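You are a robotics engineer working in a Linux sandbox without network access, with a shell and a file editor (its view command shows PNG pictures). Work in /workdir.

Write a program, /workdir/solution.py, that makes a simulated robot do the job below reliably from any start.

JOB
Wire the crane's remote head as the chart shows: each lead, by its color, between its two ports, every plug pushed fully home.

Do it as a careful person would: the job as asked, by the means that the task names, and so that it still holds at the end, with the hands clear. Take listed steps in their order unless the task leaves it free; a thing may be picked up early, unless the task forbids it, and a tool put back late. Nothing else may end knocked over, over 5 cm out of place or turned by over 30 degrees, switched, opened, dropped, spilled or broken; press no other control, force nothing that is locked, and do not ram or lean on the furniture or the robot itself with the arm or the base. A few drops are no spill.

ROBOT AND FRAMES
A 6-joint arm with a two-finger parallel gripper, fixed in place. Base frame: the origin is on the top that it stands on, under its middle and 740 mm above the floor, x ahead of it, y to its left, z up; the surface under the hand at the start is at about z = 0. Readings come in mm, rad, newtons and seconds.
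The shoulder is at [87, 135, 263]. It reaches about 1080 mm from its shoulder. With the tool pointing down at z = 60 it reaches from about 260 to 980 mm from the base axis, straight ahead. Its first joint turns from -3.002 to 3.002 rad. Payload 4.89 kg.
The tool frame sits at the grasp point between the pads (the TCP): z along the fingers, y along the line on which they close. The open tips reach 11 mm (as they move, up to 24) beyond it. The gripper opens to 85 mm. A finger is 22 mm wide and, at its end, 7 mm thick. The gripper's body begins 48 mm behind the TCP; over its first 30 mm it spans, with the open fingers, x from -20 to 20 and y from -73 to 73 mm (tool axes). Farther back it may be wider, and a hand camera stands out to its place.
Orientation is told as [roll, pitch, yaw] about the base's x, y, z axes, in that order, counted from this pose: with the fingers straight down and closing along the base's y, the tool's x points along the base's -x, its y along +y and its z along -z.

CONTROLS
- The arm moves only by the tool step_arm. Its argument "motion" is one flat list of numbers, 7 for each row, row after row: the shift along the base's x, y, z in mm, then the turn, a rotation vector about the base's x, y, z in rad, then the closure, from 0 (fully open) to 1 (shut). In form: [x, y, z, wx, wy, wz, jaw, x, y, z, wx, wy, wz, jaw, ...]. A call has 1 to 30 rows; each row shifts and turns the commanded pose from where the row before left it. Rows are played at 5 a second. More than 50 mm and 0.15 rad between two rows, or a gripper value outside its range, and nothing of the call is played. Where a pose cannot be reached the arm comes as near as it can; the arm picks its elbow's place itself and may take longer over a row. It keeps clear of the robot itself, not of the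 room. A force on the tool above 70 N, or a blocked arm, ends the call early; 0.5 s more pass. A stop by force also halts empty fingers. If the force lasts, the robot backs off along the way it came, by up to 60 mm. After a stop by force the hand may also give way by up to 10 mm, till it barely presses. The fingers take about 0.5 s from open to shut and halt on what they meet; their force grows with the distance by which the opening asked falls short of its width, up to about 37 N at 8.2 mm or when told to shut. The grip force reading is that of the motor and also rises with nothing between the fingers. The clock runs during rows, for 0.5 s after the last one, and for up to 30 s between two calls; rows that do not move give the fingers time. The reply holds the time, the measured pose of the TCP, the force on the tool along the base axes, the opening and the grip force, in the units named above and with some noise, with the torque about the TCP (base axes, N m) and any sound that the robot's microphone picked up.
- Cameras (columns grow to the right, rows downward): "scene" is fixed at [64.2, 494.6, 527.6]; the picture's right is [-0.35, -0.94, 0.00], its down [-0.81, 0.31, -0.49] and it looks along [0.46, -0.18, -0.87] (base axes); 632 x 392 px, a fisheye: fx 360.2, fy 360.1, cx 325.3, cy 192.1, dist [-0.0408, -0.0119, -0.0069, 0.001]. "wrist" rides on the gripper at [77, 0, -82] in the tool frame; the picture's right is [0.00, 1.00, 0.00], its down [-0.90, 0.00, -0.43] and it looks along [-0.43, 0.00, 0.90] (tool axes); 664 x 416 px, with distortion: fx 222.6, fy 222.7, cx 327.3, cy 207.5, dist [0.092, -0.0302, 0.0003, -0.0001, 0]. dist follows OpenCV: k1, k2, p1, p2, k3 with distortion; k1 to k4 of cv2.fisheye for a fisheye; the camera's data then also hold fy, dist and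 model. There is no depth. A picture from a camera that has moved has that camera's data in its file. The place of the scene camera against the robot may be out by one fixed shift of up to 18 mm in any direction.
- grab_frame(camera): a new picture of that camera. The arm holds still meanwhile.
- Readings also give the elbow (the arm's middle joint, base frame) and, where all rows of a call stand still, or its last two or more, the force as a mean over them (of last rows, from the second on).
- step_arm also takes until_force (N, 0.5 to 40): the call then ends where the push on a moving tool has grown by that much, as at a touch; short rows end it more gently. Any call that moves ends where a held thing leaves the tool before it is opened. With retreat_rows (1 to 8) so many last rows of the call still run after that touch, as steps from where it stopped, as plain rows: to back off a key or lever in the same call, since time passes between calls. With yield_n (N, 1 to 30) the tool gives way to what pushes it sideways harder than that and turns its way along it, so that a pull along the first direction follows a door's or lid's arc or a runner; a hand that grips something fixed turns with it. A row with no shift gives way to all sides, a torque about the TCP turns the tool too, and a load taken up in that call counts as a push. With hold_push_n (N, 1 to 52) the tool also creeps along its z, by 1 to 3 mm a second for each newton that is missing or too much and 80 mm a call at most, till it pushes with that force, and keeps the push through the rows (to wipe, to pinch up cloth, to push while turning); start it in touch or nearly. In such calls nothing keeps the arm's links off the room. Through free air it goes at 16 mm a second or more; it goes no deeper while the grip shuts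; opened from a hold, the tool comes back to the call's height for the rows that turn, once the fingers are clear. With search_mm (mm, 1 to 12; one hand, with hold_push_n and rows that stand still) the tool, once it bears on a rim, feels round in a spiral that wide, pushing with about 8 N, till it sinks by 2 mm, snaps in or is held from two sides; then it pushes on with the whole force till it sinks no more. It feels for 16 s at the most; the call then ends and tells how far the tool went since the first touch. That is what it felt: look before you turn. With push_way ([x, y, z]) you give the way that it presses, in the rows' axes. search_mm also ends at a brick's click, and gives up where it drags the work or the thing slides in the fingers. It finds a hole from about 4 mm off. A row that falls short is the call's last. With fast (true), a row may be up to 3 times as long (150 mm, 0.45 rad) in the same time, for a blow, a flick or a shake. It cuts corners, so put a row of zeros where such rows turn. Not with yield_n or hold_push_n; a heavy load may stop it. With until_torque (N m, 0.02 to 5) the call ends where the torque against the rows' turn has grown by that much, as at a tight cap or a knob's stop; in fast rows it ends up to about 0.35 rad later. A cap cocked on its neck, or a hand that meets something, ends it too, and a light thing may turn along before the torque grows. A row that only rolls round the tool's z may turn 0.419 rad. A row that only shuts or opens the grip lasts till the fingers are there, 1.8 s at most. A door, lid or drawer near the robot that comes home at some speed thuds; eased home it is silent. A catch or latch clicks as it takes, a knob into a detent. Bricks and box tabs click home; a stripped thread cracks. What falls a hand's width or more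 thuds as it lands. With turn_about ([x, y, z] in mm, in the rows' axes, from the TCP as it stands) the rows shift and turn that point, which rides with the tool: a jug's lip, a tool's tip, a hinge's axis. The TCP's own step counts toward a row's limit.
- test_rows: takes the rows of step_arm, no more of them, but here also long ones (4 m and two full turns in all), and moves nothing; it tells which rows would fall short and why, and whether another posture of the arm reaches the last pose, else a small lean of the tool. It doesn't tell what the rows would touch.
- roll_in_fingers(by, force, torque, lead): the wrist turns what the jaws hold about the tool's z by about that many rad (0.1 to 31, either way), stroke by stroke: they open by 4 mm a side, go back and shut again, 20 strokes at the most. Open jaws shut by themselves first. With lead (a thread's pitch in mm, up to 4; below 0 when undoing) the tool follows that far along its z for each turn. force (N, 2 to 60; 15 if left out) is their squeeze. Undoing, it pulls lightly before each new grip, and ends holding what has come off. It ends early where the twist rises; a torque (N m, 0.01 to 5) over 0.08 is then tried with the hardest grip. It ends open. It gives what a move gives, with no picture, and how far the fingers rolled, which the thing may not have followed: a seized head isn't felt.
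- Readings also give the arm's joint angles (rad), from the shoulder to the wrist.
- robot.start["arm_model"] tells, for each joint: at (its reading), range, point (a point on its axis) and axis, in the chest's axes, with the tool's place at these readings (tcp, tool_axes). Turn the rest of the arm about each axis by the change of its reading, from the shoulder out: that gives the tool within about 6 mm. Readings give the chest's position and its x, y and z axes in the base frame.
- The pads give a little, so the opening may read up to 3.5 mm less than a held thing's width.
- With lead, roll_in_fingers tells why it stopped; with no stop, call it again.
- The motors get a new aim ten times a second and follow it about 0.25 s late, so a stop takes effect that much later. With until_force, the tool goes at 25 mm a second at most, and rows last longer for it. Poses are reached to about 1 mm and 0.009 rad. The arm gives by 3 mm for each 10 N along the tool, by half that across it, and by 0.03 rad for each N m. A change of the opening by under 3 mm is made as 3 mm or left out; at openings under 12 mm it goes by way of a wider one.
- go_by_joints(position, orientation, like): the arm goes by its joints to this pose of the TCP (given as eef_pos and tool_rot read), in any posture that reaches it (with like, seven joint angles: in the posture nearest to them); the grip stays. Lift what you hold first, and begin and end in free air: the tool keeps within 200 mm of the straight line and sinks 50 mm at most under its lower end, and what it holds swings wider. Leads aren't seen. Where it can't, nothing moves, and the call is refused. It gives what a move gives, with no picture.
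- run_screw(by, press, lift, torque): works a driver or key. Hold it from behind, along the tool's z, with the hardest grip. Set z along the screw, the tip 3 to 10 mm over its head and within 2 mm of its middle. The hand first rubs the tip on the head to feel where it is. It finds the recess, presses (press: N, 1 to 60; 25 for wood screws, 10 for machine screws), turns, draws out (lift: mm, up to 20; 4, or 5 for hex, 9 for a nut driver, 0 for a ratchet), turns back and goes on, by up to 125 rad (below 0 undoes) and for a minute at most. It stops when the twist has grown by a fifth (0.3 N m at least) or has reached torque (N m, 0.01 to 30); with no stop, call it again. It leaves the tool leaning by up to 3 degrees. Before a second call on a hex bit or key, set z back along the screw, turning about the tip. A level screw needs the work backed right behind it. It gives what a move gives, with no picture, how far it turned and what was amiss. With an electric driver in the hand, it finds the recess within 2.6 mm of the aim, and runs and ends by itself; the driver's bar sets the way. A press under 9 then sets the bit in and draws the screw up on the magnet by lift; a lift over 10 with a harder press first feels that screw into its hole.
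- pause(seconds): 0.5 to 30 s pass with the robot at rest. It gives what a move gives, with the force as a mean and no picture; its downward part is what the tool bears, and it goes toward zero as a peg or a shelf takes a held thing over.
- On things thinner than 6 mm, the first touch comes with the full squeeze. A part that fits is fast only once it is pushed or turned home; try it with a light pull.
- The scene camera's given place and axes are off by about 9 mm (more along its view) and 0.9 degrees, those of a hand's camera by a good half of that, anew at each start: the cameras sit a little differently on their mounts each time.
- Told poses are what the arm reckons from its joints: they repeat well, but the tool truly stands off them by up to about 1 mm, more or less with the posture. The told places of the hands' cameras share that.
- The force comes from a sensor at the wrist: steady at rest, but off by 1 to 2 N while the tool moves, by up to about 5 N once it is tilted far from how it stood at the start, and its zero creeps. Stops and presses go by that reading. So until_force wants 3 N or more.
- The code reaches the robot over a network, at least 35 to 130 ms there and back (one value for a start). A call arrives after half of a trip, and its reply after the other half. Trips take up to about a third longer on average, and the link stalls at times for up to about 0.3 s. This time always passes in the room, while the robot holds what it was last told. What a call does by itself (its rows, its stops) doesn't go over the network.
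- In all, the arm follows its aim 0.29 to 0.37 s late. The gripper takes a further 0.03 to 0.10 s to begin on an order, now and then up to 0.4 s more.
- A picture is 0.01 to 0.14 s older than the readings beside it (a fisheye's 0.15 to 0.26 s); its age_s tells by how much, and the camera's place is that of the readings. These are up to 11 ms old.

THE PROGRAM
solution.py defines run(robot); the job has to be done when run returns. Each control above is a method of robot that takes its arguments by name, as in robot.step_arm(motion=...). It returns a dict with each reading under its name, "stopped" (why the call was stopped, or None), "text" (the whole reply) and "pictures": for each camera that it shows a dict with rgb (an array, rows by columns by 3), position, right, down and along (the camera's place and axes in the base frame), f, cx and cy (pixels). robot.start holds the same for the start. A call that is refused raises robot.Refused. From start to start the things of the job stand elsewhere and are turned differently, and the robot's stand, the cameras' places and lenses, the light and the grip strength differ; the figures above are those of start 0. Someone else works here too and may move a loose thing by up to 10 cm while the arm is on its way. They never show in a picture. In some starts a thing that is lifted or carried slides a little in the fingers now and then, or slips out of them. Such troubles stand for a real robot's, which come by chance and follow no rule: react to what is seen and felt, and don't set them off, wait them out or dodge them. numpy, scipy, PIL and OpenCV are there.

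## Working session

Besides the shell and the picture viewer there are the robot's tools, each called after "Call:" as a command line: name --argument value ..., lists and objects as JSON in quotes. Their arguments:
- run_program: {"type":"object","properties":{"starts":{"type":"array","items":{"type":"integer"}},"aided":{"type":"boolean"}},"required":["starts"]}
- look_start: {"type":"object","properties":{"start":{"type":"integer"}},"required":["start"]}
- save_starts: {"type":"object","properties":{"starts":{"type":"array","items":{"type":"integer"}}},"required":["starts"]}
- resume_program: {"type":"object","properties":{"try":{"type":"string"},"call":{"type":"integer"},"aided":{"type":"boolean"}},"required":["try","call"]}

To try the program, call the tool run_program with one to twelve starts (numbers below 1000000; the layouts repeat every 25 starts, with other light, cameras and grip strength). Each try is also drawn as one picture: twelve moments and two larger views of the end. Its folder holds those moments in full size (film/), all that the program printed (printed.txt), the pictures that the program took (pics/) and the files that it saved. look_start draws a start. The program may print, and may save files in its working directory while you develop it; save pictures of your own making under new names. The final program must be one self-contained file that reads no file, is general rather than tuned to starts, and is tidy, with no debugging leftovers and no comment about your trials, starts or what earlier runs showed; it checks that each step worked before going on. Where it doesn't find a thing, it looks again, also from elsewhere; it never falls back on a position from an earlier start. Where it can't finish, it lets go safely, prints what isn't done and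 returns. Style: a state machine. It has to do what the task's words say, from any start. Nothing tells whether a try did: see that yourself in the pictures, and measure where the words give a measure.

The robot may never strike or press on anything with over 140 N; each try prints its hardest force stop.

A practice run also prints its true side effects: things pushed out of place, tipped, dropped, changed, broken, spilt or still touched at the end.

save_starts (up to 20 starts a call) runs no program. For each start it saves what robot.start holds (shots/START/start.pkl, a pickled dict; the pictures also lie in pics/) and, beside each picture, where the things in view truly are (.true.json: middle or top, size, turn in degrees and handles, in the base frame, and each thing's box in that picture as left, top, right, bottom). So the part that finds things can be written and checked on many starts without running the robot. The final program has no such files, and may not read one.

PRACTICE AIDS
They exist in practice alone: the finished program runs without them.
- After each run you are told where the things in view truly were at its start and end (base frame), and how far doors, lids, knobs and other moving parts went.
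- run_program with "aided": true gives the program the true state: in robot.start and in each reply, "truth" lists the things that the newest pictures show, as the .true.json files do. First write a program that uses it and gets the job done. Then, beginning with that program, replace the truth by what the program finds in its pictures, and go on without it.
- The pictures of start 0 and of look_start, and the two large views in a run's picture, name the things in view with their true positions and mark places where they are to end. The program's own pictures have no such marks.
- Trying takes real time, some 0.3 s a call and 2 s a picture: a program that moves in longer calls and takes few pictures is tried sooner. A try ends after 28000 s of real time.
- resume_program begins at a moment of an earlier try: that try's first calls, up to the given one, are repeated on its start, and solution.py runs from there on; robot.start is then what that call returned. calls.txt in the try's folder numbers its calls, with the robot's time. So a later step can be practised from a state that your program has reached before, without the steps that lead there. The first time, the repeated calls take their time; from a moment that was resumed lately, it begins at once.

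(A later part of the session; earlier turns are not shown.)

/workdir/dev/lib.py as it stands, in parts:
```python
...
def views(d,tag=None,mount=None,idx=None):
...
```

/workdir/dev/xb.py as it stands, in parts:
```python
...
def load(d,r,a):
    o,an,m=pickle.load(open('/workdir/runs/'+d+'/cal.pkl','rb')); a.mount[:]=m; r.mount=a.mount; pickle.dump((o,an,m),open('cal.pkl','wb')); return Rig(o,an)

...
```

```bash
cd /workdir; cat dev/p3_rig.py dev/p4_ports.py
```

```text
# ---------------------------------------------------------------- the row of devices

DEVICE_TOP = 76.0
DEVICE_DEPTH = 118.0
SCREW_TABS = np.array([165.0, 0.0, -215.0, -390.0])


@dataclass
class Rig:
    origin: np.ndarray
    angle: float

    def point(self, u, v, z=0.0):
        u, v, z = (np.asarray(a, float)[..., None] for a in np.broadcast_arrays(u, v, z))
        return self.origin + u * heading(self.angle) + v * heading(self.angle + np.pi / 2) + z * UP

    def local(self, points):
        return (points - self.origin) @ turned(self.angle)

    @property
    def inward(self):
        """The yaw of a plug that points into a port."""
        return self.angle - np.pi / 2


def tints(rgb):
    """How red, green, blue and yellow each pixel is, whatever its brightness."""
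    red, green, blue = cv2.split(cv2.GaussianBlur(np.float32(rgb), (0, 0), 0.6))
    total = red + green + blue + 20
    return {"red": (red - np.maximum(green, blue)) / total,
            "green": (green - np.maximum(red, blue)) / total,
            "blue": (blue - (2 * red + green) / 3) / total,
            "yellow": (np.minimum(red, green) - blue) / total}


def find_rig(views):
    """Finds the red battery beside the blue controller; gives the rig and how well it fits."""
    cell, reach = 5.0, 50
    x, y = np.meshgrid(np.arange(-400, 1150, cell), np.arange(-1150, 1150, cell))
    grid = np.stack([x, y, np.full_like(x, DEVICE_TOP)], -1)
    layers = {"red": [], "blue": []}
    for view in views:
        tint, clear, pixels = tints(view.rgb), view.clear(), view.project(grid)
        layers["red"].append(sample(ramp(tint["red"], 0.08, 0.14) * clear, pixels))
        layers["blue"].append(sample(ramp(tint["blue"], 0.015, 0.05) * clear, pixels))
    agreed = {name: np.sort(layer, 0)[-2] for name, layer in layers.items()}
    offsets = np.stack(np.meshgrid(*[np.arange(-reach, reach + 1) * cell] * 2), -1)
    best = (0.0, None)
    for angle in np.radians(np.arange(-180, 180, 4)):
        u, v = np.moveaxis(offsets @ turned(angle)[:2, :2], -1, 0)
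        scores = []
        for name, middle, half in (("red", 140, 42), ("blue", -25, 89)):
            outside = np.maximum(np.abs(u - middle) - half, np.abs(v) - DEVICE_DEPTH / 2)
            top, rim = outside < 0, (outside >= 0) & (outside < 35)
            kernel = np.float32(top / top.sum() - rim / rim.sum())
            scores.append(cv2.filter2D(agreed[name], -1, kernel, borderType=cv2.BORDER_CONSTANT))
        score = np.minimum(*scores) + 0.5 * np.maximum(*scores) * (np.minimum(*scores) > 0.1)
        at = np.unravel_index(score.argmax(), score.shape)
        if score[at] > best[0]:
            origin = Rig(grid[at] * [1, 1, 0], angle).point(-25, DEVICE_DEPTH / 2)
            best = (score[at] / 1.0, Rig(origin, angle))
    return best[1], best[0]


# ---------------------------------------------------------------- ports

PORT_HEIGHT = 40.0
FACE_CELL = 0.5
LABEL_RISE = 21.3
LABELS = {"OUT": (34.8, 12.2, -0.25), "POWER": (52.4, 10.4, 0.1), "PAN": (33.4, 12.2, 0.25),
          "TILT": (34.8, 12.2, -0.2), "VIDEO": (51.0, 12.2, 0.4)}  # width, height, offset along u
RIMS = {"red": (7.5, 7.5), "green": (13.5, 10.0), "blue": (13.5, 10.0), "white": (16.0, 6.5)}


@dataclass(frozen=True)
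class Port:
    device: str
    label: str
    colour: str
    u: float

    def __str__(self):
        return f"{self.device} {self.label}"


PORTS = [Port("battery", "OUT", "red", 165), Port("controller", "POWER", "red", 60),
         Port("controller", "PAN", "green", 0), Port("controller", "TILT", "blue", -60),
         Port("head", "PAN", "green", -155), Port("head", "TILT", "blue", -215),
         Port("head", "VIDEO", "white", -275), Port("monitor", "VIDEO", "white", -390)]


def face_grid(margin=0.0):
    """Offsets (u, z) from a port's middle that cover it and its label, as seen from the front."""
    return np.meshgrid(np.arange(29 + margin, -29.1 - margin, -FACE_CELL),
                       np.arange(31 + margin, -10.1 - margin, -FACE_CELL))


def fine_detail(image):
    return cv2.GaussianBlur(image, (0, 0), 0.8) - cv2.GaussianBlur(image, (0, 0), 6)


@cache
def port_pattern(port):
    """What a port looks like: a bright rim round a dark hole, under its white label."""
    u, z = face_grid()
    word = np.zeros((200, 700), np.uint8)
    cv2.putText(word, port.label, (30, 150), cv2.FONT_HERSHEY_SIMPLEX, 4, 255, 17, cv2.LINE_AA)
    left, top, width, height = cv2.boundingRect(word)
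    wide, high, offset = LABELS[port.label]
    pixels = np.stack([left + width * (0.5 - (u - offset) / wide),
                       top + height * (0.5 - (z - LABEL_RISE) / high)], -1)
    half = np.array(RIMS[port.colour]) / 2
    edge = np.hypot(u, z) - half[0] if port.colour == "red" else np.maximum(abs(u) - half[0], abs(z) - half[1])
    hole = 1.2 * np.exp(-(edge / 0.7) ** 2) - 0.6 * (edge < -0.5)
    return fine_detail(np.float32(sample(word, pixels) / 255 + hole))


def sight_ports(view, rig, margin):
    """Where the ports show in a view, within margin of where the rig has them: [(port, pixel)]."""
    brightness, clear = np.log(np.float32(view.rgb[..., 1]) + 12), view.clear()
    sightings = []
    for port in PORTS:
        sight = rig.local(view.place) - [port.u, 0, PORT_HEIGHT]
        u, z = face_grid()
        cover = sample(clear, view.project(rig.point(port.u + u[::8, ::8], 0, PORT_HEIGHT + z[::8, ::8])))
        if cover.mean() < 0.97 or sight[1] / np.dot(sight, sight) < 0.0017:
            continue
        u, z = face_grid(margin)
        patch = sample(brightness, view.project(rig.point(port.u + u, 0, PORT_HEIGHT + z)), 4.0)
        scores = cv2.matchTemplate(fine_detail(patch), port_pattern(port), cv2.TM_CCOEFF_NORMED)
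        row, column = np.unravel_index(scores[1:-1, 1:-1].argmax(), np.array(scores.shape) - 2)
        near = scores[row:row + 3, column:column + 3]
        if near[1, 1] == near.max() and near[1, 1] > 0.4:
            peak = [at + 1 + (line[0] - line[2]) / (2 * (line[0] - 2 * line[1] + line[2]) - 1e-9)
                    for at, line in ((column, near[1]), (row, near[:, 1]))]
            du, dz = margin - FACE_CELL * np.array(peak)
            sightings.append((port, view.project(rig.point(port.u + du, 0, PORT_HEIGHT + dz)), near[1, 1]))
    return sightings


def fit_rig(views, rig, mount, margin):
    """Fits the rig's pose and the camera's mount (changed in place) to the ports in the views.

    Gives the rig and the ports whose sightings agree with it, one entry for each sighting.
    """
    sightings = [(view, sight_ports(view, rig, margin)) for view in views]
    sightings = [(view, seen) for view, seen in sightings if seen]
    if not sightings:
        return rig, []
    spread = np.array([4.0, 4.0, 4.0, 0.008, 0.008, 0.008])

    def misses(values):
        mount[:] = values[4:]
        trial = Rig(values[:3], values[3])
        return np.concatenate([view.project(trial.point([s[0].u for s in seen], 0, PORT_HEIGHT))
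                               - [s[1] for s in seen] for view, seen in sightings])

    def residuals(values):
        return np.r_[misses(values).ravel(), 0.3 * values[4:] / spread, 0.3 * values[2] / 3]

    values = np.r_[rig.origin, rig.angle, mount]
    for scale in (margin / 2, margin / 8, 0.4):
        values = least_squares(residuals, values, loss="cauchy", f_scale=max(scale, 0.4),
                               x_scale=np.r_[4, 4, 4, 0.01, spread]).x
    ports = [s[0] for _, seen in sightings for s in seen]
    fit_rig.dbg=(sightings,misses(values))
    return Rig(values[:3], values[3]), [p for p, miss in zip(ports, misses(values)) if np.hypot(*miss) < 1.2]
```

```bash
cd /workdir; cat dev/p5_plugs.py dev/lib.py dev/xb.py solution.py
```

```text
# ---------------------------------------------------------------- plugs and leads in pictures

COLOURS = ("red", "green", "blue", "white")
BODY_LENGTH = 32.0
BODIES = {"red": (13.0, 13.0), "green": (15.0, 14.0), "blue": (15.0, 14.0), "white": (21.0, 13.0)}
NOSES = {"red": (10.0, 5.5, 5.5), "green": (13.0, 11.7, 8.0), "blue": (13.0, 11.7, 8.0), "white": (9.0, 14.0, 4.5)}


@dataclass(frozen=True, eq=False)
class Plug:
    """A plug by the middle of its body; the x of its axes points along the nose."""
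    colour: str
    centre: np.ndarray
    yaw: float
    pitch: float = 0.0
    on_side: bool = False
    match: float = 0.0

    @property
    def axes(self):
        return turned(self.yaw, self.pitch)

    @property
    def section(self):
        """Width and height as it lies."""
        return BODIES[self.colour][::-1 if self.on_side else 1]

    def outlines(self):
        """Corner points of the body, the sleeve, the start of the cable and the nose."""
        rear = -BODY_LENGTH / 2
        nose, *nose_section = NOSES[self.colour]
        nose_section = nose_section[::-1 if self.on_side else 1]
        parts = [prism(rear, -rear, *np.subtract(self.section, 0.8)), cone(rear, 4.2, rear - 11, 2.8),
                 cone(rear - 11, 2.3, rear - 22, 2.3), prism(-rear, nose - rear, *nose_section)]
        axes = self.axes
        return [self.centre + part @ axes.T for part in parts]


@cache
def prism(back, front, width, height):
    return np.array([[x, y * width / 2, z * height / 2] for x in (back, front) for y in (-1, 1) for z in (-1, 1)])


@cache
def cone(back, back_radius, front, front_radius):
    return np.array([[x, radius * np.cos(turn), radius * np.sin(turn)] for turn in np.arange(6) * np.pi / 3
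                     for x, radius in ((back, back_radius), (front, front_radius))])


def depth_inside(corners, pixels):
    """How far each pixel lies inside the hull of the corners; below 0 outside."""
    hull = corners[cv2.convexHull(np.float32(corners), returnPoints=False).ravel()]
    edges = np.roll(hull, -1, 0) - hull
    normals = edges[:, ::-1] * [-1, 1] / (np.hypot(*edges.T)[:, None] + 1e-9)
    return (normals @ pixels.T - (normals * hull).sum(1)[:, None]).min(0)


class Survey:
    """A view sorted by colour: maps[colour] is how surely a pixel has it; metal counts as white."""

    def __init__(self, view, rig):
        self.view = view
        self.table = self.table_mask(rig)
        red, green, blue = cv2.split(cv2.GaussianBlur(np.float32(view.rgb), (0, 0), 0.6))
        least_blue = np.float32(np.interp(green, [115, 150], [0.10, 0.03]))
        self.strengths = {
            "red": ((red - green - 1.3 * np.maximum(green - blue, 0)) / (red + green + 40) - 0.025) / 0.08,
            "green": ((green - np.maximum(red, blue)) / (red + green + 40) - 0.02) / 0.08,
            "blue": ((blue - red) / (blue + red + 60) - least_blue) / 0.07 * ramp(blue - green, -4, 4)}
        self.maps = {colour: ramp(strength, 0, 1) for colour, strength in self.strengths.items()}
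        vivid = np.maximum.reduce(list(self.maps.values()))
        pale = self.paleness(green, blue, vivid)
        fringe = cv2.dilate(self.maps["blue"], np.ones((3, 3)))
        self.strengths["white"] = np.minimum((pale - 0.04) / 0.12, 1.6) * (1 - np.maximum(vivid, fringe))
        self.strengths["blue"] = np.maximum(self.strengths["blue"], fringe * ramp(pale, 0.1, 0.4))
        self.maps = {colour: ramp(strength, 0, 1) for colour, strength in self.strengths.items()}

    def table_mask(self, rig):
        """1 where the view shows the table in front of the devices, or what lies on it."""
        height, width = self.view.rgb.shape[:2]
        rays = self.view.rays(np.stack(np.mgrid[:height:4, :width:4][::-1], -1) + 1.5) @ turned(rig.angle)
        eye = rig.local(self.view.place)
        u, v, _ = np.moveaxis(eye + rays * (eye[2] / np.maximum(-rays[..., 2:], 1e-3)), -1, 0)
        nearest = 3 + max(0.0, -eye[1]) * DEVICE_TOP / max(eye[2] - DEVICE_TOP, 1.0)
        on_tab = (v < 27) & (np.abs(u[..., None] - SCREW_TABS).min(-1) < 14)
        ahead = (v > nearest) & (v < 520) & (u > -600) & (u < 380) & ~on_tab
        return cv2.resize(np.float32(ahead), (width, height)) * self.view.clear()

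    def paleness(self, green, blue, vivid):
        """How much less yellow a pixel is than the table, be that in the sun or in the shade."""
        pale = (blue + 4) / (green + 4)
        bare = (self.table > 0.9) & (cv2.dilate(vivid, np.ones((5, 5))) < 0.3) & (pale < 1.0)
        levels = np.geomspace(12, 256, 9)
        bands = [pale[bare & (green >= low) & (green < high)] for low, high in zip(levels, levels[1:])]
        known = [(level, np.median(band)) for level, band in zip(1.2 * levels, bands) if len(band) > 200]
        pale -= np.interp(green, *zip(*known or [(0, 0.75)]))
        coarse = np.uint8(np.clip(128 + 250 * pale * bare, 0, 255))[::4, ::4]
        return pale - cv2.resize(np.float32(cv2.medianBlur(coarse, 25)) - 128, pale.shape[::-1]) / 250

    def scale(self, point):
        """Pixels for each mm at a point."""
        return self.view.focal[0] / np.linalg.norm(point - self.view.place)

    def shows(self, plug):
        """The share of a plug's corners that nothing of the robot or the devices hides."""
        return sample(self.table, self.view.project(np.concatenate(plug.outlines()[::3]))).mean()

    def blobs(self, colour, rig):
        """Places where the colour is too thick for a cable."""
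        cell = 1.5
        u, v, _ = rig.local(self.view.place)
        grid = rig.point(*np.meshgrid(u + np.arange(-330, 330, cell), np.arange(max(v - 260, 0), v + 260, cell)), 8)
        flat = sample(self.maps[colour] * self.table, self.view.project(grid))
        disc = cv2.getStructuringElement(cv2.MORPH_ELLIPSE, (9, 9))
        thick = cv2.filter2D(flat, -1, disc / disc.sum())
        thick = np.uint8(thick > np.maximum(0.5, 0.75 * cv2.dilate(flat, disc)))
        count, _, stats, middles = cv2.connectedComponentsWithStats(thick)
        return [grid[round(middles[i, 1]), round(middles[i, 0])] for i in range(1, count) if 12 < stats[i, 4] < 900]


class Patch:
    """The pixels of a survey round a plug, to hold that plug's silhouette against."""

    def __init__(self, survey, plug, margin, any_yaw=False):
        self.view = survey.view
        scale = survey.scale(plug.centre)
        stride = max(1, round(scale * (1.5 if any_yaw else 0.8)))
        corners = np.concatenate(plug.outlines()[:2] + plug.outlines()[3:])
        if any_yaw:
            corners = plug.centre + np.array([30 * heading(turn) for turn in np.arange(8) * np.pi / 4])
        corners = self.view.project(corners)
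        low = np.clip(corners.min(0) - margin * scale, 0, None).astype(int)
        high = np.minimum(corners.max(0) + margin * scale + 1, survey.table.shape[::-1]).astype(int)
        pixels = np.mgrid[low[0]:max(high[0], low[0]):stride, low[1]:max(high[1], low[1]):stride].reshape(2, -1).T
        self.pixels = pixels[depth_inside(corners, pixels) > -margin * scale]
        at = self.pixels[:, 1], self.pixels[:, 0]
        strength = survey.strengths[plug.colour][at]
        core = np.hypot(*(self.pixels - self.view.project(plug.centre)).T) < 7 * scale
        level = max(0.5, np.percentile(np.r_[0, strength[core]], 60))
        self.own = ramp(strength, max(0, 0.2 * level - 0.3), 0.6 * level)
        metal = (survey.maps["white"][at] + survey.maps["blue"][at]) * (plug.colour != "white")
        self.solid = np.minimum(1, self.own + metal)
        others = sum(survey.maps[colour][at] for colour in COLOURS if colour not in (plug.colour, "white"))
        self.weight = survey.table[at] * np.clip(1 - others, 0.25, 1) * stride / scale

    def compare(self, plug):
        """What is expected and what is seen, of the plug's own colour and of it together with metal."""
        *coloured, nose = [ramp(depth_inside(self.view.project(part), self.pixels), -1.3, 1.3)
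                           for part in plug.outlines()]
        coloured = np.maximum.reduce(coloured)
        tinted = nose * self.own * (plug.colour in ("white", "blue"))
        expected = np.r_[np.maximum(coloured, tinted), np.maximum(coloured, nose)]
        weight = np.tile(self.weight, 2)
        return expected * weight, np.r_[self.own, self.solid] * weight


def overlap(patches, plug):
    expected, seen = np.concatenate([patch.compare(plug) for patch in patches], 1)
    return np.minimum(expected, seen).sum() / (np.maximum(expected, seen).sum() + 1e-6)


def refine(plug, surveys, free):
    """Fits a plug's silhouette to the surveys; free says how far (x, y, z, yaw, pitch) may stray."""
    free = np.array(free, float)
    for margin in (6.0, 3.5):
        patches, first = [Patch(survey, plug, margin) for survey in surveys], plug

        def moved(values):
            shift = values * free
            return replace(first, centre=first.centre + shift[:3], yaw=first.yaw + shift[3], pitch=first.pitch + shift[4])

        def residuals(values):
            trial = moved(values)
            resting = [(trial.centre[2] - level) / max(free[2], 1e-3), trial.pitch / max(free[4], 1e-3)] if free[2] else [0, 0]
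            return np.concatenate([np.subtract(*patch.compare(trial)) for patch in patches] + [values * 0.1, resting])

        level = plug.section[1] / 2
        values = np.zeros(5)
        for _ in range(5):
            misses = residuals(values)
            slopes = np.array([(residuals(values + 0.03 * step) - misses) / 0.03 if free @ step else 0 * misses
                               for step in np.eye(5)])
            change = -np.linalg.solve(slopes @ slopes.T + 0.5 * np.eye(5), slopes @ misses)
            values += 1.3 * change
            if np.abs(change).max() < 0.02:
                break
        plug = moved(values)
    return replace(plug, match=overlap([Patch(survey, plug, 3.5) for survey in surveys], plug))


def best_surveys(plug, surveys, count):
    """The surveys that show a plug best."""
    rated = [(survey.scale(plug.centre) * survey.shows(plug) ** 3, survey) for survey in surveys]
    rated.sort(key=lambda pair: -pair[0])
    return [survey for rating, survey in rated[:count] if rating > max(0.3, 0.6 * rated[0][0])]


def plug_at(colour, point, surveys):
    """The plug that best explains a blob of its colour, or None."""
    guess = Plug(colour, np.r_[point[:2], BODIES[colour][1] / 2], 0.0)
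    surveys = best_surveys(guess, surveys, 2)
    if not surveys:
        return None
    patches = [Patch(surveys[0], guess, 2.0, any_yaw=True)]
    yaw = max(np.arange(12) * np.pi / 12, key=lambda yaw: sum(overlap(patches, replace(guess, yaw=yaw + half)) for half in (0, np.pi)))
    trials = [replace(guess, yaw=yaw + half, on_side=on_side, centre=np.r_[point[:2], BODIES[colour][1 - on_side] / 2])
              for half in (0, np.pi) for on_side in {False, colour == "white"}]
    return max((refine(trial, surveys, (4, 4, 0, 0.15, 0)) for trial in trials), key=lambda plug: plug.match)


def find_plugs(colour, surveys, rig):
    """All that may be a plug of this colour lying on the table, the surest first."""
    points, plugs = [], []
    for survey in surveys:
        for point in survey.blobs(colour, rig):
            if all(np.linalg.norm(point - other) > 9 for other in points):
                points.append(point)
    found = [plug for point in points if (plug := plug_at(colour, point, surveys))]
    for plug in sorted(found, key=lambda plug: -plug.match):
        if all(np.linalg.norm(plug.centre - other.centre) > 12 for other in plugs):
            plugs.append(plug)
    return plugs
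import glob,os,pickle,sys
for _f in sorted(glob.glob('/workdir/dev/p[0-9]*.py')):
    exec(compile(open(_f).read(),_f,'exec'))
def oldviews(d):
    out=[]
    for f in sorted(glob.glob(f'{d}/e*.pkl'),key=lambda f:int(f.split('/e')[-1][:-4])):
        o=pickle.load(open(f,'rb'))
        if 'wrist' in o['pictures']:
            v=View(o['pictures']['wrist'],o['reading']['eef_pos'],o['reading']['grip_width'],np.zeros(6)); v.truth=o.get('truth'); out.append(v)
    return out
def grid(ims,cols,name='/workdir/tmp/g.png'):
    ims=[np.uint8(np.clip(i if i.ndim==3 else np.dstack([i]*3),0,255)) for i in ims]
    h=max(i.shape[0] for i in ims); w=max(i.shape[1] for i in ims)
    ims=[np.pad(i,((0,h-i.shape[0]),(0,w-i.shape[1]),(0,0))) for i in ims]
    while len(ims)%cols: ims.append(ims[0]*0)
    cv2.imwrite(name,np.vstack([np.hstack(ims[i:i+cols]) for i in range(0,len(ims),cols)])[:,:,::-1])
def label(im,t,y=14):
    im=np.ascontiguousarray(np.uint8(np.clip(im if im.ndim==3 else np.dstack([im]*3),0,255))); cv2.putText(im,str(t),(3,y),0,0.45,(255,0,255),1); return im
class Rec:
    """dev wrapper: logs each picture's readings and truth"""
    def __init__(s,robot):
        s.r=robot; s.start=robot.start; s.Refused=robot.Refused; s.last=robot.start; s.meta=[]; s.tag=''; s.truth=robot.start.get('truth'); s.calls=0; s.mount=np.zeros(6); s.log=open('moves.txt','w')
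    def step_arm(s,**k):
        o=s.r.step_arm(**k); s.last=o; s.calls+=1
        ex=[l for l in o['text'].split('\n') if l.startswith(('heard','the tool went','mean force'))]
        print(s.calls,s.tag,'t',o['time'],len(k['motion'])//7,{a:b for a,b in k.items() if a!='motion'},o['eef_pos'],o['tool_rot'],'F',o['contact_force'],'w',o['grip_width'],o['grip_force'],'q7',o['joint angles'][-1],(o['stopped'] or '')[:90],ex,file=s.log,flush=True)
        return o
    def __getattr__(s,n):
        f=getattr(s.r,n)
        def g(**k):
            s.calls+=1; return f(**k)
        return g
    def grab_frame(s,camera):
        o=s.r.grab_frame(camera=camera); s.calls+=1
        s.truth=o.get('truth')
        if camera=='wrist':
            s.meta.append(dict(tag=s.tag,tcp=s.last['eef_pos'],opening=s.last['grip_width'],truth=s.truth,call=s.calls,mount=np.array(s.mount)))
            pickle.dump(s.meta,open('meta.pkl','wb'))
            print(s.calls,'PIC',len(s.meta)-1,s.tag,file=s.log,flush=True)
        return o
import json
def rundirs(pat):
    return sorted(glob.glob('/workdir/runs/'+pat),key=lambda d:(int(d.split('/')[-1].split('_')[0]),int(''.join(c for c in d.split('start')[-1].split('_')[0] if c.isdigit()))))
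def views(d,tag=None,mount=None,idx=None):
    meta=pickle.load(open(d+'/meta.pkl','rb')); fs=sorted(glob.glob(d+'/pics/*_wrist.png'),key=lambda f:int(f.split('/')[-1].split('_')[0]))[-len(meta):]
    out=[]
    for i,(m,f) in enumerate(zip(meta,fs)):
        if tag is not None and not m['tag'].startswith(tag): continue
        if idx is not None and i not in idx: continue
        p=json.load(open(f[:-4]+'.json')); p['rgb']=cv2.imread(f)[:,:,::-1].copy()
        v=View(p,m['tcp'],m['opening'],m.get('mount',np.zeros(6)) if mount is None else mount); v.truth=m['truth']; v.tag=m['tag']; v.file=f; v.told=np.array(p['position']); v.i=i; out.append(v)
    return out
def showmaps(maps,table=None):
    im=np.zeros(maps['red'].shape+(3,))
    for c,k in (('red',(255,0,0)),('green',(0,220,0)),('blue',(40,70,255)),('white',(255,255,255))): im+=maps[c][...,None]*k
    if table is not None: im=im*(0.35+0.65*table[...,None])+(1-table[...,None])*[40,0,40]
    return im
def dataset():
    C=pickle.load(open('/workdir/tmp/cal.pkl','rb'))
    return [(d,Rig(o,a),m) for d,(o,a,m) in C.items() if not d.endswith('23')]
def trueplugs(truth,colour=None):
    out=[]
    for t in truth or []:
        if t['name'].endswith('plug') and (colour is None or t['name'].startswith(colour)):
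            c=t['name'].split()[0]; y=np.radians(t['yaw']+90); p=np.radians(t['tilt']-90)
            out.append(Plug(c,np.array(t['centre'])-turned(y,p)[:,0]*NOSES[c][0]/2,y,p))
    return out
def drawplug(im,view,p,col=(255,0,255),k=1,off=(0,0)):
    for part in p.outlines():
        cv2.polylines(im,[np.int32(cv2.convexHull(np.float32((view.project(part)-off+.5)*k-.5))*16)],True,col,1,cv2.LINE_AA,4)
from dev.lib import *
D=np.radians
def setup(r,a):
    V=[]
    a.move([*a.place[:2],520]); r.tag='look'
    for p,yaw,t in (((520,0,520),70,0),((520,0,520),0,10),((520,0,520),-80,25),((450,-30,520),-120,25)):
        a.move(p,(D(yaw),D(t))); V.append(a.look())
    rig,s=find_rig(V); V=[]
    for u,z in ((-160,500),(20,330)):
        a.move(rig.point(u,220,z),(rig.inward,D(20))); V.append(a.look())
    rig2,s2=find_rig(V); print('coarse',np.round(rig.origin),round(np.degrees(rig.angle)),round(s,2),np.round(rig2.origin),round(np.degrees(rig2.angle)),round(s2,2)); rig=rig2
    r.tag='mid'; V=[]
    for u in (70,-110,-290):
        a.move(rig.point(u,140,140),(rig.inward,D(50))); V.append(a.look())
    rig,p=fit_rig(V,rig,a.mount,40); rig,p=fit_rig(V,rig,a.mount,12); n=len(p)
    r.tag='cal'
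    for u,v,z,yaw,lean in ((-270,70,110,-35,45),(-230,70,110,40,45),(-200,130,120,85,5),(-110,45,125,0,10),(-40,130,120,-85,5),(10,70,110,-40,45),(20,70,110,35,45)):
        a.move(rig.point(u,v,z),(rig.inward+D(yaw),D(lean))); V.append(a.look())
    rig,p=fit_rig(V,rig,a.mount,10); rig,p=fit_rig(V,rig,a.mount,4)
    print('rig',n,len(p),[len(s) for v,s in fit_rig.dbg[0]],np.round(rig.origin,1).tolist(),round(np.degrees(rig.angle),2),np.round(a.mount*[1,1,1,1e3,1e3,1e3],1).tolist(),'calls',r.calls)
    pickle.dump((rig.origin,rig.angle,a.mount),open('cal.pkl','wb')); r.mount=a.mount
    return rig
def load(d,r,a):
    o,an,m=pickle.load(open('/workdir/runs/'+d+'/cal.pkl','rb')); a.mount[:]=m; r.mount=a.mount; pickle.dump((o,an,m),open('cal.pkl','wb')); return Rig(o,an)

NOSE={'red':10,'green':13,'blue':13,'white':9}; WID={'red':13,'green':15,'blue':15,'white':21}; HT={'red':13,'green':14,'blue':14,'white':13}
def tp(r,rig,col,tag=''):
    out=[]
    for t in r.truth:
        if t['name']==col+' plug':
            out.append(t); print('   ',tag,col,np.round(rig.local(np.array(t['centre'])),1).tolist(),'hd',round(np.degrees(wrap(D(t['yaw']+90)-rig.inward))),'tilt',t['tilt'],t['foot_top_z'])
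    return out
def say(a,rig,tag):
    o=a.reading; ex=[l for l in o['text'].split('\n') if l.startswith(('heard','the tool went','mean force'))]
    print(tag,np.round(rig.local(a.place),1).tolist(),np.round(np.degrees(a.measured_angles()-[rig.inward,0,0]),1).tolist(),'F',np.round(a.force@turned(rig.angle),1).tolist(),'w',o['grip_width'],(o['stopped'] or '')[:60],ex)
def pick(r,a,rig,t,col,front=False,lean=30,blean=0):
    h=D(t['yaw']+90); c=np.array(t['centre'],float)-heading(h)*NOSE[col]/2; c[2]=HT[col]/2+rig.origin[2]
    if front: ang=(a.yaw_near(h+np.pi,c),-D(lean),0); low=1.5+11*np.sin(D(lean)); back=-1
    else: ang=(a.yaw_near(h,c),D(blean),0); low=1.5+11*abs(np.sin(D(blean))); back=2 if blean==0 else -1
    zt=-turned(*ang)[:,2]; tip=c-heading(h)*back; tip[2]=low+rig.origin[2]; tcp=tip-24*zt
    a.closure=1-(WID[col]+16)/85
    a.move([*a.aim[:2],max(a.aim[2],110)]); a.move([*tcp[:2],110],ang); a.move(tcp+[0,0,25]); a.move(tcp,step=10,until_force=8)
    a.set_opening(0); say(a,rig,'grasp')
    return (c-a.place)@a.axes, front, ang
def hold_pose(a,rig,g,u,v,z=40):
    off,front,ang=g; p=rig.point(u,v+16,z); y=a.yaw_near(rig.inward+np.pi*front,p); ang=(y,ang[1],0)
    return p-turned(*ang)@off,ang
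import sys; sys.path.insert(0,"/workdir")
from dev.xb import *
def run(robot):
    r=Rec(robot); a=Arm(r); rig=load('013_start0',r,a); a.look(); col='white'; u=-390; n=9
    out=heading(rig.angle+np.pi/2)
    def held(tag):
        a.look(); t=min([t for t in r.truth if t['name']==col+' plug'],key=lambda t:np.linalg.norm(t['centre']-a.place))
        print('   ',tag,'in hand',np.round((t['centre']-a.place)@turned(a.angles[0]),1),'tilt',t['tilt'],t['foot_top_z'],'v',round(rig.local(np.array(t['centre']))[1],1)); return t
    t=min(tp(r,rig,col),key=lambda t:rig.local(np.array(t['centre']))[1])
    for name,bl in (('lean',25),('lean',40),('soft',0),('quick',0),('behind',0)):
        print(name,bl)
        g=pick(r,a,rig,t,col,False,blean=bl); a.shift([0,0,45],step=25)
        a.move(*hold_pose(a,rig,g,u,n+25,55)); a.move(*hold_pose(a,rig,g,u,n+2)); held('ready')
        home=rig.local(hold_pose(a,rig,g,u,0)[0]); L=[]
        def st(d):
            rows=np.zeros((3,6)); rows[0,:3]=d*out; a.play(rows); t=a.reading['text']
            F=a.force@turned(rig.angle); L.append('%.1f:(%.0f,%.0f,%.0f)%s%s'%(rig.local(a.place)[1]-home[1],*F,'SNAP' if 'snap' in t else '','STOP' if a.reading['stopped'] else '')); return F[1]
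        if name=='soft': a.set_opening(16.5); print(a.reading['grip_force'])
        if name in('lean','soft'):
            for i in range(8):
                if st(-2.5)>25 or a.reading['stopped']: break
        if name=='quick':
            m=[]
            for d,j in [(-5,1)]*4+[(0,1),(0,0.6),(5,0.6),(0,.6)]: m+=[*(d*out),0,0,0,j]
            a.reading=r.step_arm(motion=[float(x) for x in m]); a.aim=a.place; a.closure=.6; say(a,rig,'quick')
        if name=='behind':
            st(-7); st(0); a.set_opening(35); held('half'); a.shift(31*out); a.set_opening(11); held('half2'); L.append('|')
            for i in range(14):
                if st(-2.5)>25 or a.reading['stopped']: break
            a.shift(10*out)
        print(' '.join(L)); a.set_opening(35); a.shift([0,0,40]); t=held('free')
        if name=='behind': break
        g=((0,0,-18.5),False,(0,0,0)); a.move(*hold_pose(a,rig,g,u,-1,70)); a.move(*hold_pose(a,rig,g,u,-1)); a.set_opening(0); a.shift(40*out); a.move(*hold_pose(a,rig,g,u,70,8)); a.set_opening(35); a.shift([0,0,40]); t=held('table')
```

View /workdir/start0/pics/000_scene.png

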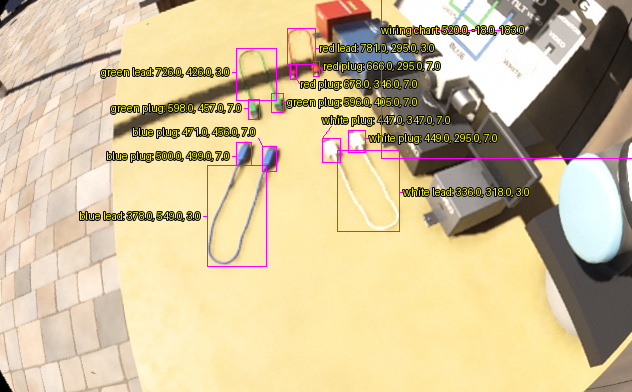

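View /workdir/start0/pics/000_wrist.png

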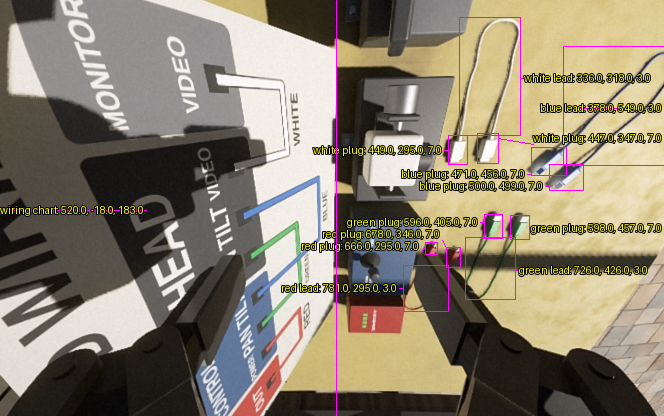

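```bash
cd /workdir; cat tmp/b4.py; echo ------; cat tmp/b6.py; echo -----; cat tmp/v.py; cat runs/017_start0/printed.txt | head -60; python -c "
import json
t=json.load(open('start0/pics/000_wrist.true.json'))
print(json.dumps(t)[:2500])"
```

```text
from dev.lib import *
import time
E=[]
for d,rig,m in dataset():
    V=views(d,'survey',mount=m); t0=time.time(); S=[Survey(v,rig) for v in V]; t1=time.time(); s=''
    T=[]
    for v in V:
        for p in trueplugs(v.truth):
            if all(np.linalg.norm(p.centre-q.centre)>8 for q in T): T.append(p)
    for c in COLOURS:
        P=find_plugs(c,S,rig); s+=' '+c[0]+':'
        used=[]
        for p in P:
            q=min([q for q in T if q.colour==c],key=lambda q:np.linalg.norm(q.centre-p.centre)); e=(p.centre-q.centre)@q.axes; dy=np.degrees(wrap(p.yaw-q.yaw))
            if np.linalg.norm(e[:2])<8: 
                used.append(q); s+=' %.2f'%p.match+('S' if p.on_side else '')+('(%.0f,%.0f,%.0f)'%(e[0],e[1],dy) if np.abs(e[:2]).max()>2.5 or abs(dy)>5 else ''); E.append([COLOURS.index(c),*e,dy])
            elif p.match>.55: s+=' F%.2f'%p.match
        if len(used)<2: s+=' MISS'
    print(d[-2:],s,'%.1f %.1f'%(t1-t0,time.time()-t1))
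E=np.array(E)
for i in range(4): print(COLOURS[i],np.round(np.median(E[E[:,0]==i,1:],0),2),np.round(np.percentile(np.abs(E[E[:,0]==i,1:]),80,axis=0),2))
------
from dev.lib import *
ims=[]; E=[]
def crop(v,p,S,txt,k=2,r=48):
    x,y=np.int32(v.project(p.centre)); pad=lambda im:np.pad(im,((r,r),(r,r),(0,0)))[y:y+2*r,x:x+2*r]
    out=[]
    for im in (v.rgb,np.uint8(np.clip(showmaps(S.maps,S.table),0,255))):
        c=cv2.resize(pad(im),None,fx=k,fy=k,interpolation=cv2.INTER_CUBIC); out.append(c)
    drawplug(out[1],v,p,k=k,off=(x-r,y-r)); return [label(out[0],txt),out[1]]
for d,rig,m in dataset():
    if d[-2:] in('t4','15','16'): continue
    V=views(d,'plug',mount=m)
    for A,B in zip(V[::2],V[1::2]):
        c=A.tag.split()[1]; S=[Survey(A,rig),Survey(B,rig)]
        q=min(trueplugs(B.truth,c),key=lambda q:np.linalg.norm(q.centre-B.tcp))
        p=plug_at(c,q.centre+[2,-2,0],S); p1=refine(p,S,(3,3,0,.1,0)); ps=refine(replace(p1,on_side=True),S,(3,3,0,.1,0)); p2=refine(p1,S,(3,3,1.5,.1,.05))
        e=(p1.centre-q.centre)@q.axes; e2=(p2.centre-q.centre)@q.axes
        E.append([COLOURS.index(c),*e[:2],np.degrees(wrap(p1.yaw-q.yaw)),p1.match,p1.match-ps.match,e2[0],e2[2],np.degrees(p2.pitch-q.pitch)])
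        if p1.match<.76 or abs(e[0])>2.5 or (c!='red' and ps.match>p1.match): ims+=crop(B,p1,S[1],'%s %.2f %.2f e%.1f z%.0f p%.0f'%(d[-2:],p1.match,ps.match,e[0],q.centre[2],np.degrees(q.pitch)))
E=np.array(E)
for i in range(4): print(COLOURS[i],np.round(np.median(E[E[:,0]==i,1:],0),2),np.round(np.std(E[E[:,0]==i,1:],axis=0),2))
print(len(ims)//2); grid(ims[:60],10)
-----
import sys
from dev.lib import *
d=rundirs(sys.argv[1])[0]; V=views(d); sc=float(sys.argv[2]); idx=eval(sys.argv[3]) if len(sys.argv)>3 else range(len(V))
ims=[label(cv2.resize(V[i].rgb,None,fx=sc,fy=sc,interpolation=cv2.INTER_AREA if sc<1 else cv2.INTER_CUBIC),f'{V[i].i} {V[i].tag}') for i in idx]
grid(ims,int(2000/664/sc))
     white [-193.2, 116.7, 7.4] hd 91 tilt 90 [0.0, 13.0]
     white [-191.1, 64.7, 7.4] hd 91 tilt 90 [0.0, 13.0]
lean 25
grasp [-201.9, 65.2, 57.2] [90.6, 25.5, 0.4] F [0.2, 0.6, -0.4] w 0.0  ['mean force: [0.31, 0.63, -0.31]']
    ready in hand [-31.8 197.7 -83.4] tilt 90 [0.0, 13.0] v 64.7
8.6:(-0,0,-1) 6.1:(-0,1,-1) 3.9:(-1,1,-1) 1.3:(-1,1,-2) -0.7:(-1,1,-0) -2.3:(0,7,-1) -2.5:(-0,13,-0) -2.6:(-2,20,-1)
    free in hand [ -51.7  198.  -123.1] tilt 90 [0.0, 13.0] v 64.7
    table in hand [-31.8 208.6 -58.5] tilt 90 [0.0, 13.0] v 117.7
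lean 40
grasp [-200.4, 120.2, 28.8] [89.2, 40.3, 0.2] F [0.4, 1.2, 0.2] w 21.1  ['mean force: [0.55, 1.22, 0.1]']
    ready in hand [ 18.1   0.  -21.6] tilt 90 [33.0, 47.0] v 22.5
8.8:(-1,1,-1) 8.7:(-2,7,-2) 8.5:(-3,15,-4) 8.4:(-3,21,-3) 8.0:(-4,28,-5)
    free in hand [  6.5  16.8 -93. ] tilt 89 [0.0, 17.0] v 21.5
    table in hand [ 58.3  35.9 -59. ] tilt 89 [0.0, 13.0] v 27.6
soft 0
grasp [-355.1, 33.8, 25.7] [12.2, -0.1, -0.1] F [-0.3, -0.4, 1.0] w 20.9  ['mean force: [-0.09, -0.16, 0.79]']
    ready in hand [  5.5  -0.6 -18.7] tilt 90 [33.0, 47.0] v 23.5
15.8
8.6:(-1,1,1) 7.0:(-0,4,-0) 5.9:(-2,8,-0) 3.5:(-3,9,8) -0.3:(-5,2,10)SNAP -2.1:(-1,5,-8) -2.9:(-3,15,1) -3.6:(-3,20,-1)
    free in hand [ -1.    0.4 -44.3] tilt 90 [33.0, 47.0] v 11.5
    table in hand [  4.7   1.  -58.7] tilt 89 [0.0, 14.0] v 81.5
quick 0
grasp [-388.9, 88.3, 25.8] [-1.0, 0.1, 0.0] F [0.1, 0.1, 0.2] w 20.9  ['mean force: [0.07, 0.2, 0.4]']
    ready in hand [  7.1  -0.5 -18.8] tilt 89 [33.0, 47.0] v 22.5
quick [-389.7, 14.4, 59.5] [-0.0, -0.0, -0.2] F [0.3, 0.3, -0.1] w 34.1  ['heard: snap']

    free in hand [  2.4   0.1 -59. ] tilt 90 [34.0, 47.0] v 11.5
    table in hand [  4.4   0.1 -58.7] tilt 89 [0.0, 14.0] v 81.5
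behind 0
grasp [-390.3, 87.7, 25.5] [0.9, -0.0, 0.1] F [0.0, -0.3, 0.7] w 20.9  ['mean force: [0.13, -0.2, 0.55]']
    ready in hand [  6.3   0.1 -18.1] tilt 89 [34.0, 48.0] v 22.5
    half in hand [-12.3  38.2 -53.3] tilt 88 [0.0, 14.0] v 36.6
    half2 in hand [ 16.2  39.1 -52. ] tilt 88 [0.0, 14.0] v 36.6
6.3:(-8,5,17) 6.2:(-1,10,5) | 32.8:(0,-0,0) 30.5:(0,0,-0) 27.5:(-0,0,0) 25.4:(-0,0,-1) 22.8:(-0,0,-0) 19.7:(-0,0,-0) 17.7:(-0,0,-0) 15.4:(-0,-0,-0) 12.5:(-0,-0,-0) 10.3:(-0,-0,-1) 7.3:(-1,-0,0) 5.2:(-0,0,-0) 2.5:(0,0,-0) 0.7:(0,-0,0)
    free in hand [ -9.2  38.9 -91.7] tilt 88 [0.0, 14.0] v 36.6Traceback (most recent call last):
  File "<string>", line 3, in <module>
    t=json.load(open('start0/pics/000_wrist.true.json'))
                ~~~~^^^^^^^^^^^^^^^^^^^^^^^^^^^^^^^^^^^
FileNotFoundError: [Errno 2] No such file or directory: 'start0/pics/000_wrist.true.json'
```

```bash
cd /workdir; python tmp/b4.py 2>&1 | tail -32; python tmp/b6.py 2>&1 | tail; ls shots shots/* | head -30
```

```text
t1  r: 0.77(-2,3,0) 0.73 g: 0.82 0.79 b: 0.81 0.72 w: 0.87 0.86 0.1 2.3
t2  r: 0.85 0.84 g: 0.89 0.87 b: 0.86 0.86 w: 0.90 0.89 0.1 1.3
t3  r: 0.84 0.83 g: 0.81 0.79(-3,0,0) b: 0.83 0.82 w: 0.89 0.89 F0.65 0.1 1.5
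t4  r: F0.75 0.74(-1,7,-1) MISS g: 0.84(2,7,-0) 0.78(3,7,0) b: 0.84(-5,-5,-1) 0.83(-4,-6,0) w: F0.84 0.79(-3,-5,1) MISS 0.1 1.9
t6  r: 0.84 0.79 g: 0.86 0.83 b: 0.85 0.84 w: 0.89 0.88 0.1 1.6
t7  r: 0.85 0.78 g: 0.86 0.81 b: 0.83 0.82 w: 0.85 0.85 0.1 1.6
t8  r: 0.77 0.74 g: 0.84 0.83 b: 0.82 0.80 w: 0.89 0.88 0.1 1.3
t9  r: 0.84 0.80 g: 0.89 0.84 b: 0.85 0.84(-3,-0,-2) w: 0.91 0.88 0.1 2.0
10  r: 0.79 0.72 g: 0.86 0.84 b: 0.84 0.81(-3,-1,-0) w: 0.89 0.89 F0.61 0.1 1.9
11  r: 0.87 0.83 g: 0.89 0.86 b: 0.81 0.80 w: 0.91 0.88 0.1 1.7
12  r: 0.81 0.79 g: 0.86 0.85 b: 0.80(-3,-1,-0) 0.80(-3,-2,-1) w: 0.90 0.87 F0.62 0.1 1.6
13  r: 0.89 0.87 F0.57 g: 0.88 0.88 b: 0.82 0.82 w: 0.87 0.84 F0.72 0.1 2.5
14  r: 0.85 0.80 g: 0.89 0.85 b: 0.87 0.85 w: 0.90 0.90 0.1 1.7
15  r: F0.86 F0.86 MISS g: F0.87 F0.84 MISS b: 0.82(5,-5,-1) 0.79(5,-5,-1) F0.64 w: 0.85(7,-2,-1) 0.85(7,-2,-0) 0.1 3.5
16  r: F0.80 0.77(-4,-3,-0) MISS g: 0.82(-2,-4,0) 0.82(-1,-6,0) b: 0.78(0,8,-0) 0.77(2,6,0) w: F0.82 0.82(6,4,1) MISS 0.1 2.6
17  r: 0.80 0.77 g: 0.81 0.81 b: 0.84(-3,-0,1) 0.82(-3,-0,0) w: 0.90 0.88 0.1 1.5
18  r: 0.79 0.77 g: 0.87(-3,1,1) 0.85 b: 0.82 0.81 w: 0.87 0.86 0.1 1.8
19  r: 0.87 0.82 g: 0.79 0.78 b: 0.82 0.78 w: 0.90 0.89 0.1 2.0
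21  r: 0.84 0.81 g: 0.86 0.86 b: 0.85 0.84 w: 0.90 0.89 0.1 2.0
22  r: 0.82 0.78 g: 0.87 0.86 b: 0.82 0.82 w: 0.87 0.85 0.1 1.6
24  r: 0.75 0.73 g: 0.84 0.83 b: 0.80 0.79(-3,-1,-0) w: 0.86 0.86 0.1 1.2
red [-1.07  1.15 -0.5  -0.12] [1.61 1.79 0.5  0.81]
green [-1.04  0.72  0.    0.44] [1.7  1.29 0.   0.73]
blue [-1.95 -0.61  0.   -0.31] [2.7  1.47 0.   0.99]
white [-0.71 -0.38 -0.5  -0.24] [1.7  0.96 0.5  0.89]
red [-1.17  0.94  0.1   0.84 -0.   -0.96  0.28  7.76] [0.58 0.66 0.64 0.03 0.   0.82 1.57 2.14]
green [-1.98  0.35  0.35  0.87  0.05 -2.08 -1.06  9.  ] [0.75 0.37 0.39 0.03 0.02 0.91 2.03 3.36]
blue [-1.27 -0.44 -0.18  0.84  0.04 -1.07  0.95 -3.97] [0.72 0.65 0.42 0.03 0.01 1.09 1.56 2.3 ]
white [-0.42 -0.36 -0.09  0.88  0.21 -0.82  3.14 -7.13] [0.74 0.48 0.66 0.02 0.02 1.   1.33 3.06]
10
shots:
0
1
10
11
12
13
14
15
16
17
18
19
2
20
21
22
23
24
25
26
27
28
3
4
5
50
6
7
8
```

```bash
cd /workdir; python - <<'E'
import json,glob
from dev.lib import *
t=json.load(open(glob.glob('shots/0/pics/*scene.true.json')[0]))
for x in (t if isinstance(t,list) else t['things']): print(json.dumps(x)[:330])
E
ls runs/013_start0 runs/013_start0/film; ls runs/011_start0/pics | head -80 | tr '\n' ' '
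```

```text
{"name": "red lead", "centre": [781.0, 295.0, 3.0], "corners": [[694.0, 288.0, 7.0], [843.0, 263.0, 2.0], [848.0, 300.0, 2.0], [706.0, 339.0, 7.0]], "top_z": 7.0, "box": [287, 28, 315, 64]}
{"name": "red plug", "centre": [678.0, 346.0, 7.0], "size": [13.0, 13.0, 42.0], "yaw": 77.0, "tilt": 90, "foot_top_z": [0.0, 13.0], "box": [290, 64, 296, 79]}
{"name": "red plug", "centre": [666.0, 295.0, 7.0], "size": [13.0, 13.0, 42.0], "yaw": 77.0, "tilt": 90, "foot_top_z": [0.0, 13.0], "box": [313, 61, 319, 76]}
{"name": "green lead", "centre": [726.0, 426.0, 3.0], "corners": [[626.0, 404.0, 7.0], [807.0, 404.0, 2.0], [810.0, 436.0, 2.0], [629.0, 456.0, 7.0]], "top_z": 7.0, "box": [236, 48, 276, 100]}
{"name": "green plug", "centre": [598.0, 457.0, 7.0], "size": [15.0, 14.0, 45.0], "yaw": 88.0, "tilt": 90, "foot_top_z": [0.0, 14.0], "box": [248, 99, 259, 119]}
{"name": "green plug", "centre": [596.0, 405.0, 7.0], "size": [15.0, 14.0, 45.0], "yaw": 88.0, "tilt": 90, "foot_top_z": [0.0, 14.0], "box": [271, 93, 283, 112]}
{"name": "blue lead", "centre": [378.0, 549.0, 3.0], "corners": [[299.0, 579.0, 2.0], [446.0, 473.0, 7.0], [475.0, 516.0, 7.0], [322.0, 606.0, 2.0]], "top_z": 7.0, "box": [207, 165, 266, 266]}
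{"name": "blue plug", "centre": [500.0, 499.0, 7.0], "size": [15.0, 14.0, 45.0], "yaw": -124.0, "tilt": 90, "foot_top_z": [0.0, 14.0], "box": [236, 142, 251, 165]}
{"name": "blue plug", "centre": [471.0, 456.0, 7.0], "size": [15.0, 14.0, 45.0], "yaw": -124.0, "tilt": 90, "foot_top_z": [0.0, 14.0], "box": [262, 146, 276, 171]}
{"name": "white lead", "centre": [336.0, 318.0, 3.0], "corners": [[271.0, 336.0, 2.0], [271.0, 295.0, 2.0], [420.0, 294.0, 7.0], [419.0, 346.0, 7.0]], "top_z": 7.0, "box": [337, 150, 399, 231]}
{"name": "white plug", "centre": [447.0, 347.0, 7.0], "size": [21.0, 13.0, 41.0], "yaw": -89.0, "tilt": 90, "foot_top_z": [0.0, 13.0], "box": [322, 138, 340, 162]}
{"name": "white plug", "centre": [449.0, 295.0, 7.0], "size": [21.0, 13.0, 41.0], "yaw": -89.0, "tilt": 90, "foot_top_z": [0.0, 13.0], "box": [348, 130, 365, 152]}
{"name": "wiring chart", "centre": [520.0, -18.0, 183.0], "size": [420.0, 183.0, 365.0], "yaw": -180.0, "tilt": 0, "foot_top_z": [0.0, 365.0], "box": [381, -98, 634, 158]}
runs/013_start0:
cal.pkl
calls.txt
film
film.png
meta.pkl
moves.txt
pics
printed.txt
solution.py

runs/013_start0/film:
00_0s.png
01_5s.png
02_12s.png
03_12s.png
04_19s.png
05_24s.png
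06_31s.png
07_37s.png
08_44s.png
09_44s.png
10_52s.png
11_56s.png
000_scene.json 000_scene.png 000_wrist.json 000_wrist.png 003_wrist.json 003_wrist.png 006_wrist.json 006_wrist.png 009_wrist.json 009_wrist.png 011_wrist.json 011_wrist.png 
```

```bash
cd /workdir; python tmp/v.py 013_start0 0.75 "range(6,16)"; python -c "
from dev.lib import *
for v in views('runs/013_start0'): print(v.i,v.tag,v.tcp)"
```

```text
0 look [ 5.205e+02 -2.000e-01  5.204e+02]
1 look [520.6   0.  520. ]
2 look [ 5.210e+02 -3.000e-01  5.202e+02]
3 look [450.4 -29.8 520. ]
4 look [475.5 444.2 499.5]
5 look [655.7 443.2 329.7]
6 mid [720.2 394.3 135.2]
7 mid [530.2 393.8 134.7]
8 mid [339.8 394.5 134.4]
9 cal [310.6 345.5 105. ]
10 cal [409.9 329.9 105.4]
11 cal [439.3 345.1 105.2]
12 cal [600.4 345.4 105. ]
13 cal [633.3 334.8 105.7]
14 cal [710.2 348.5 105.5]
15 cal [514.9 412.7 229.3]
```

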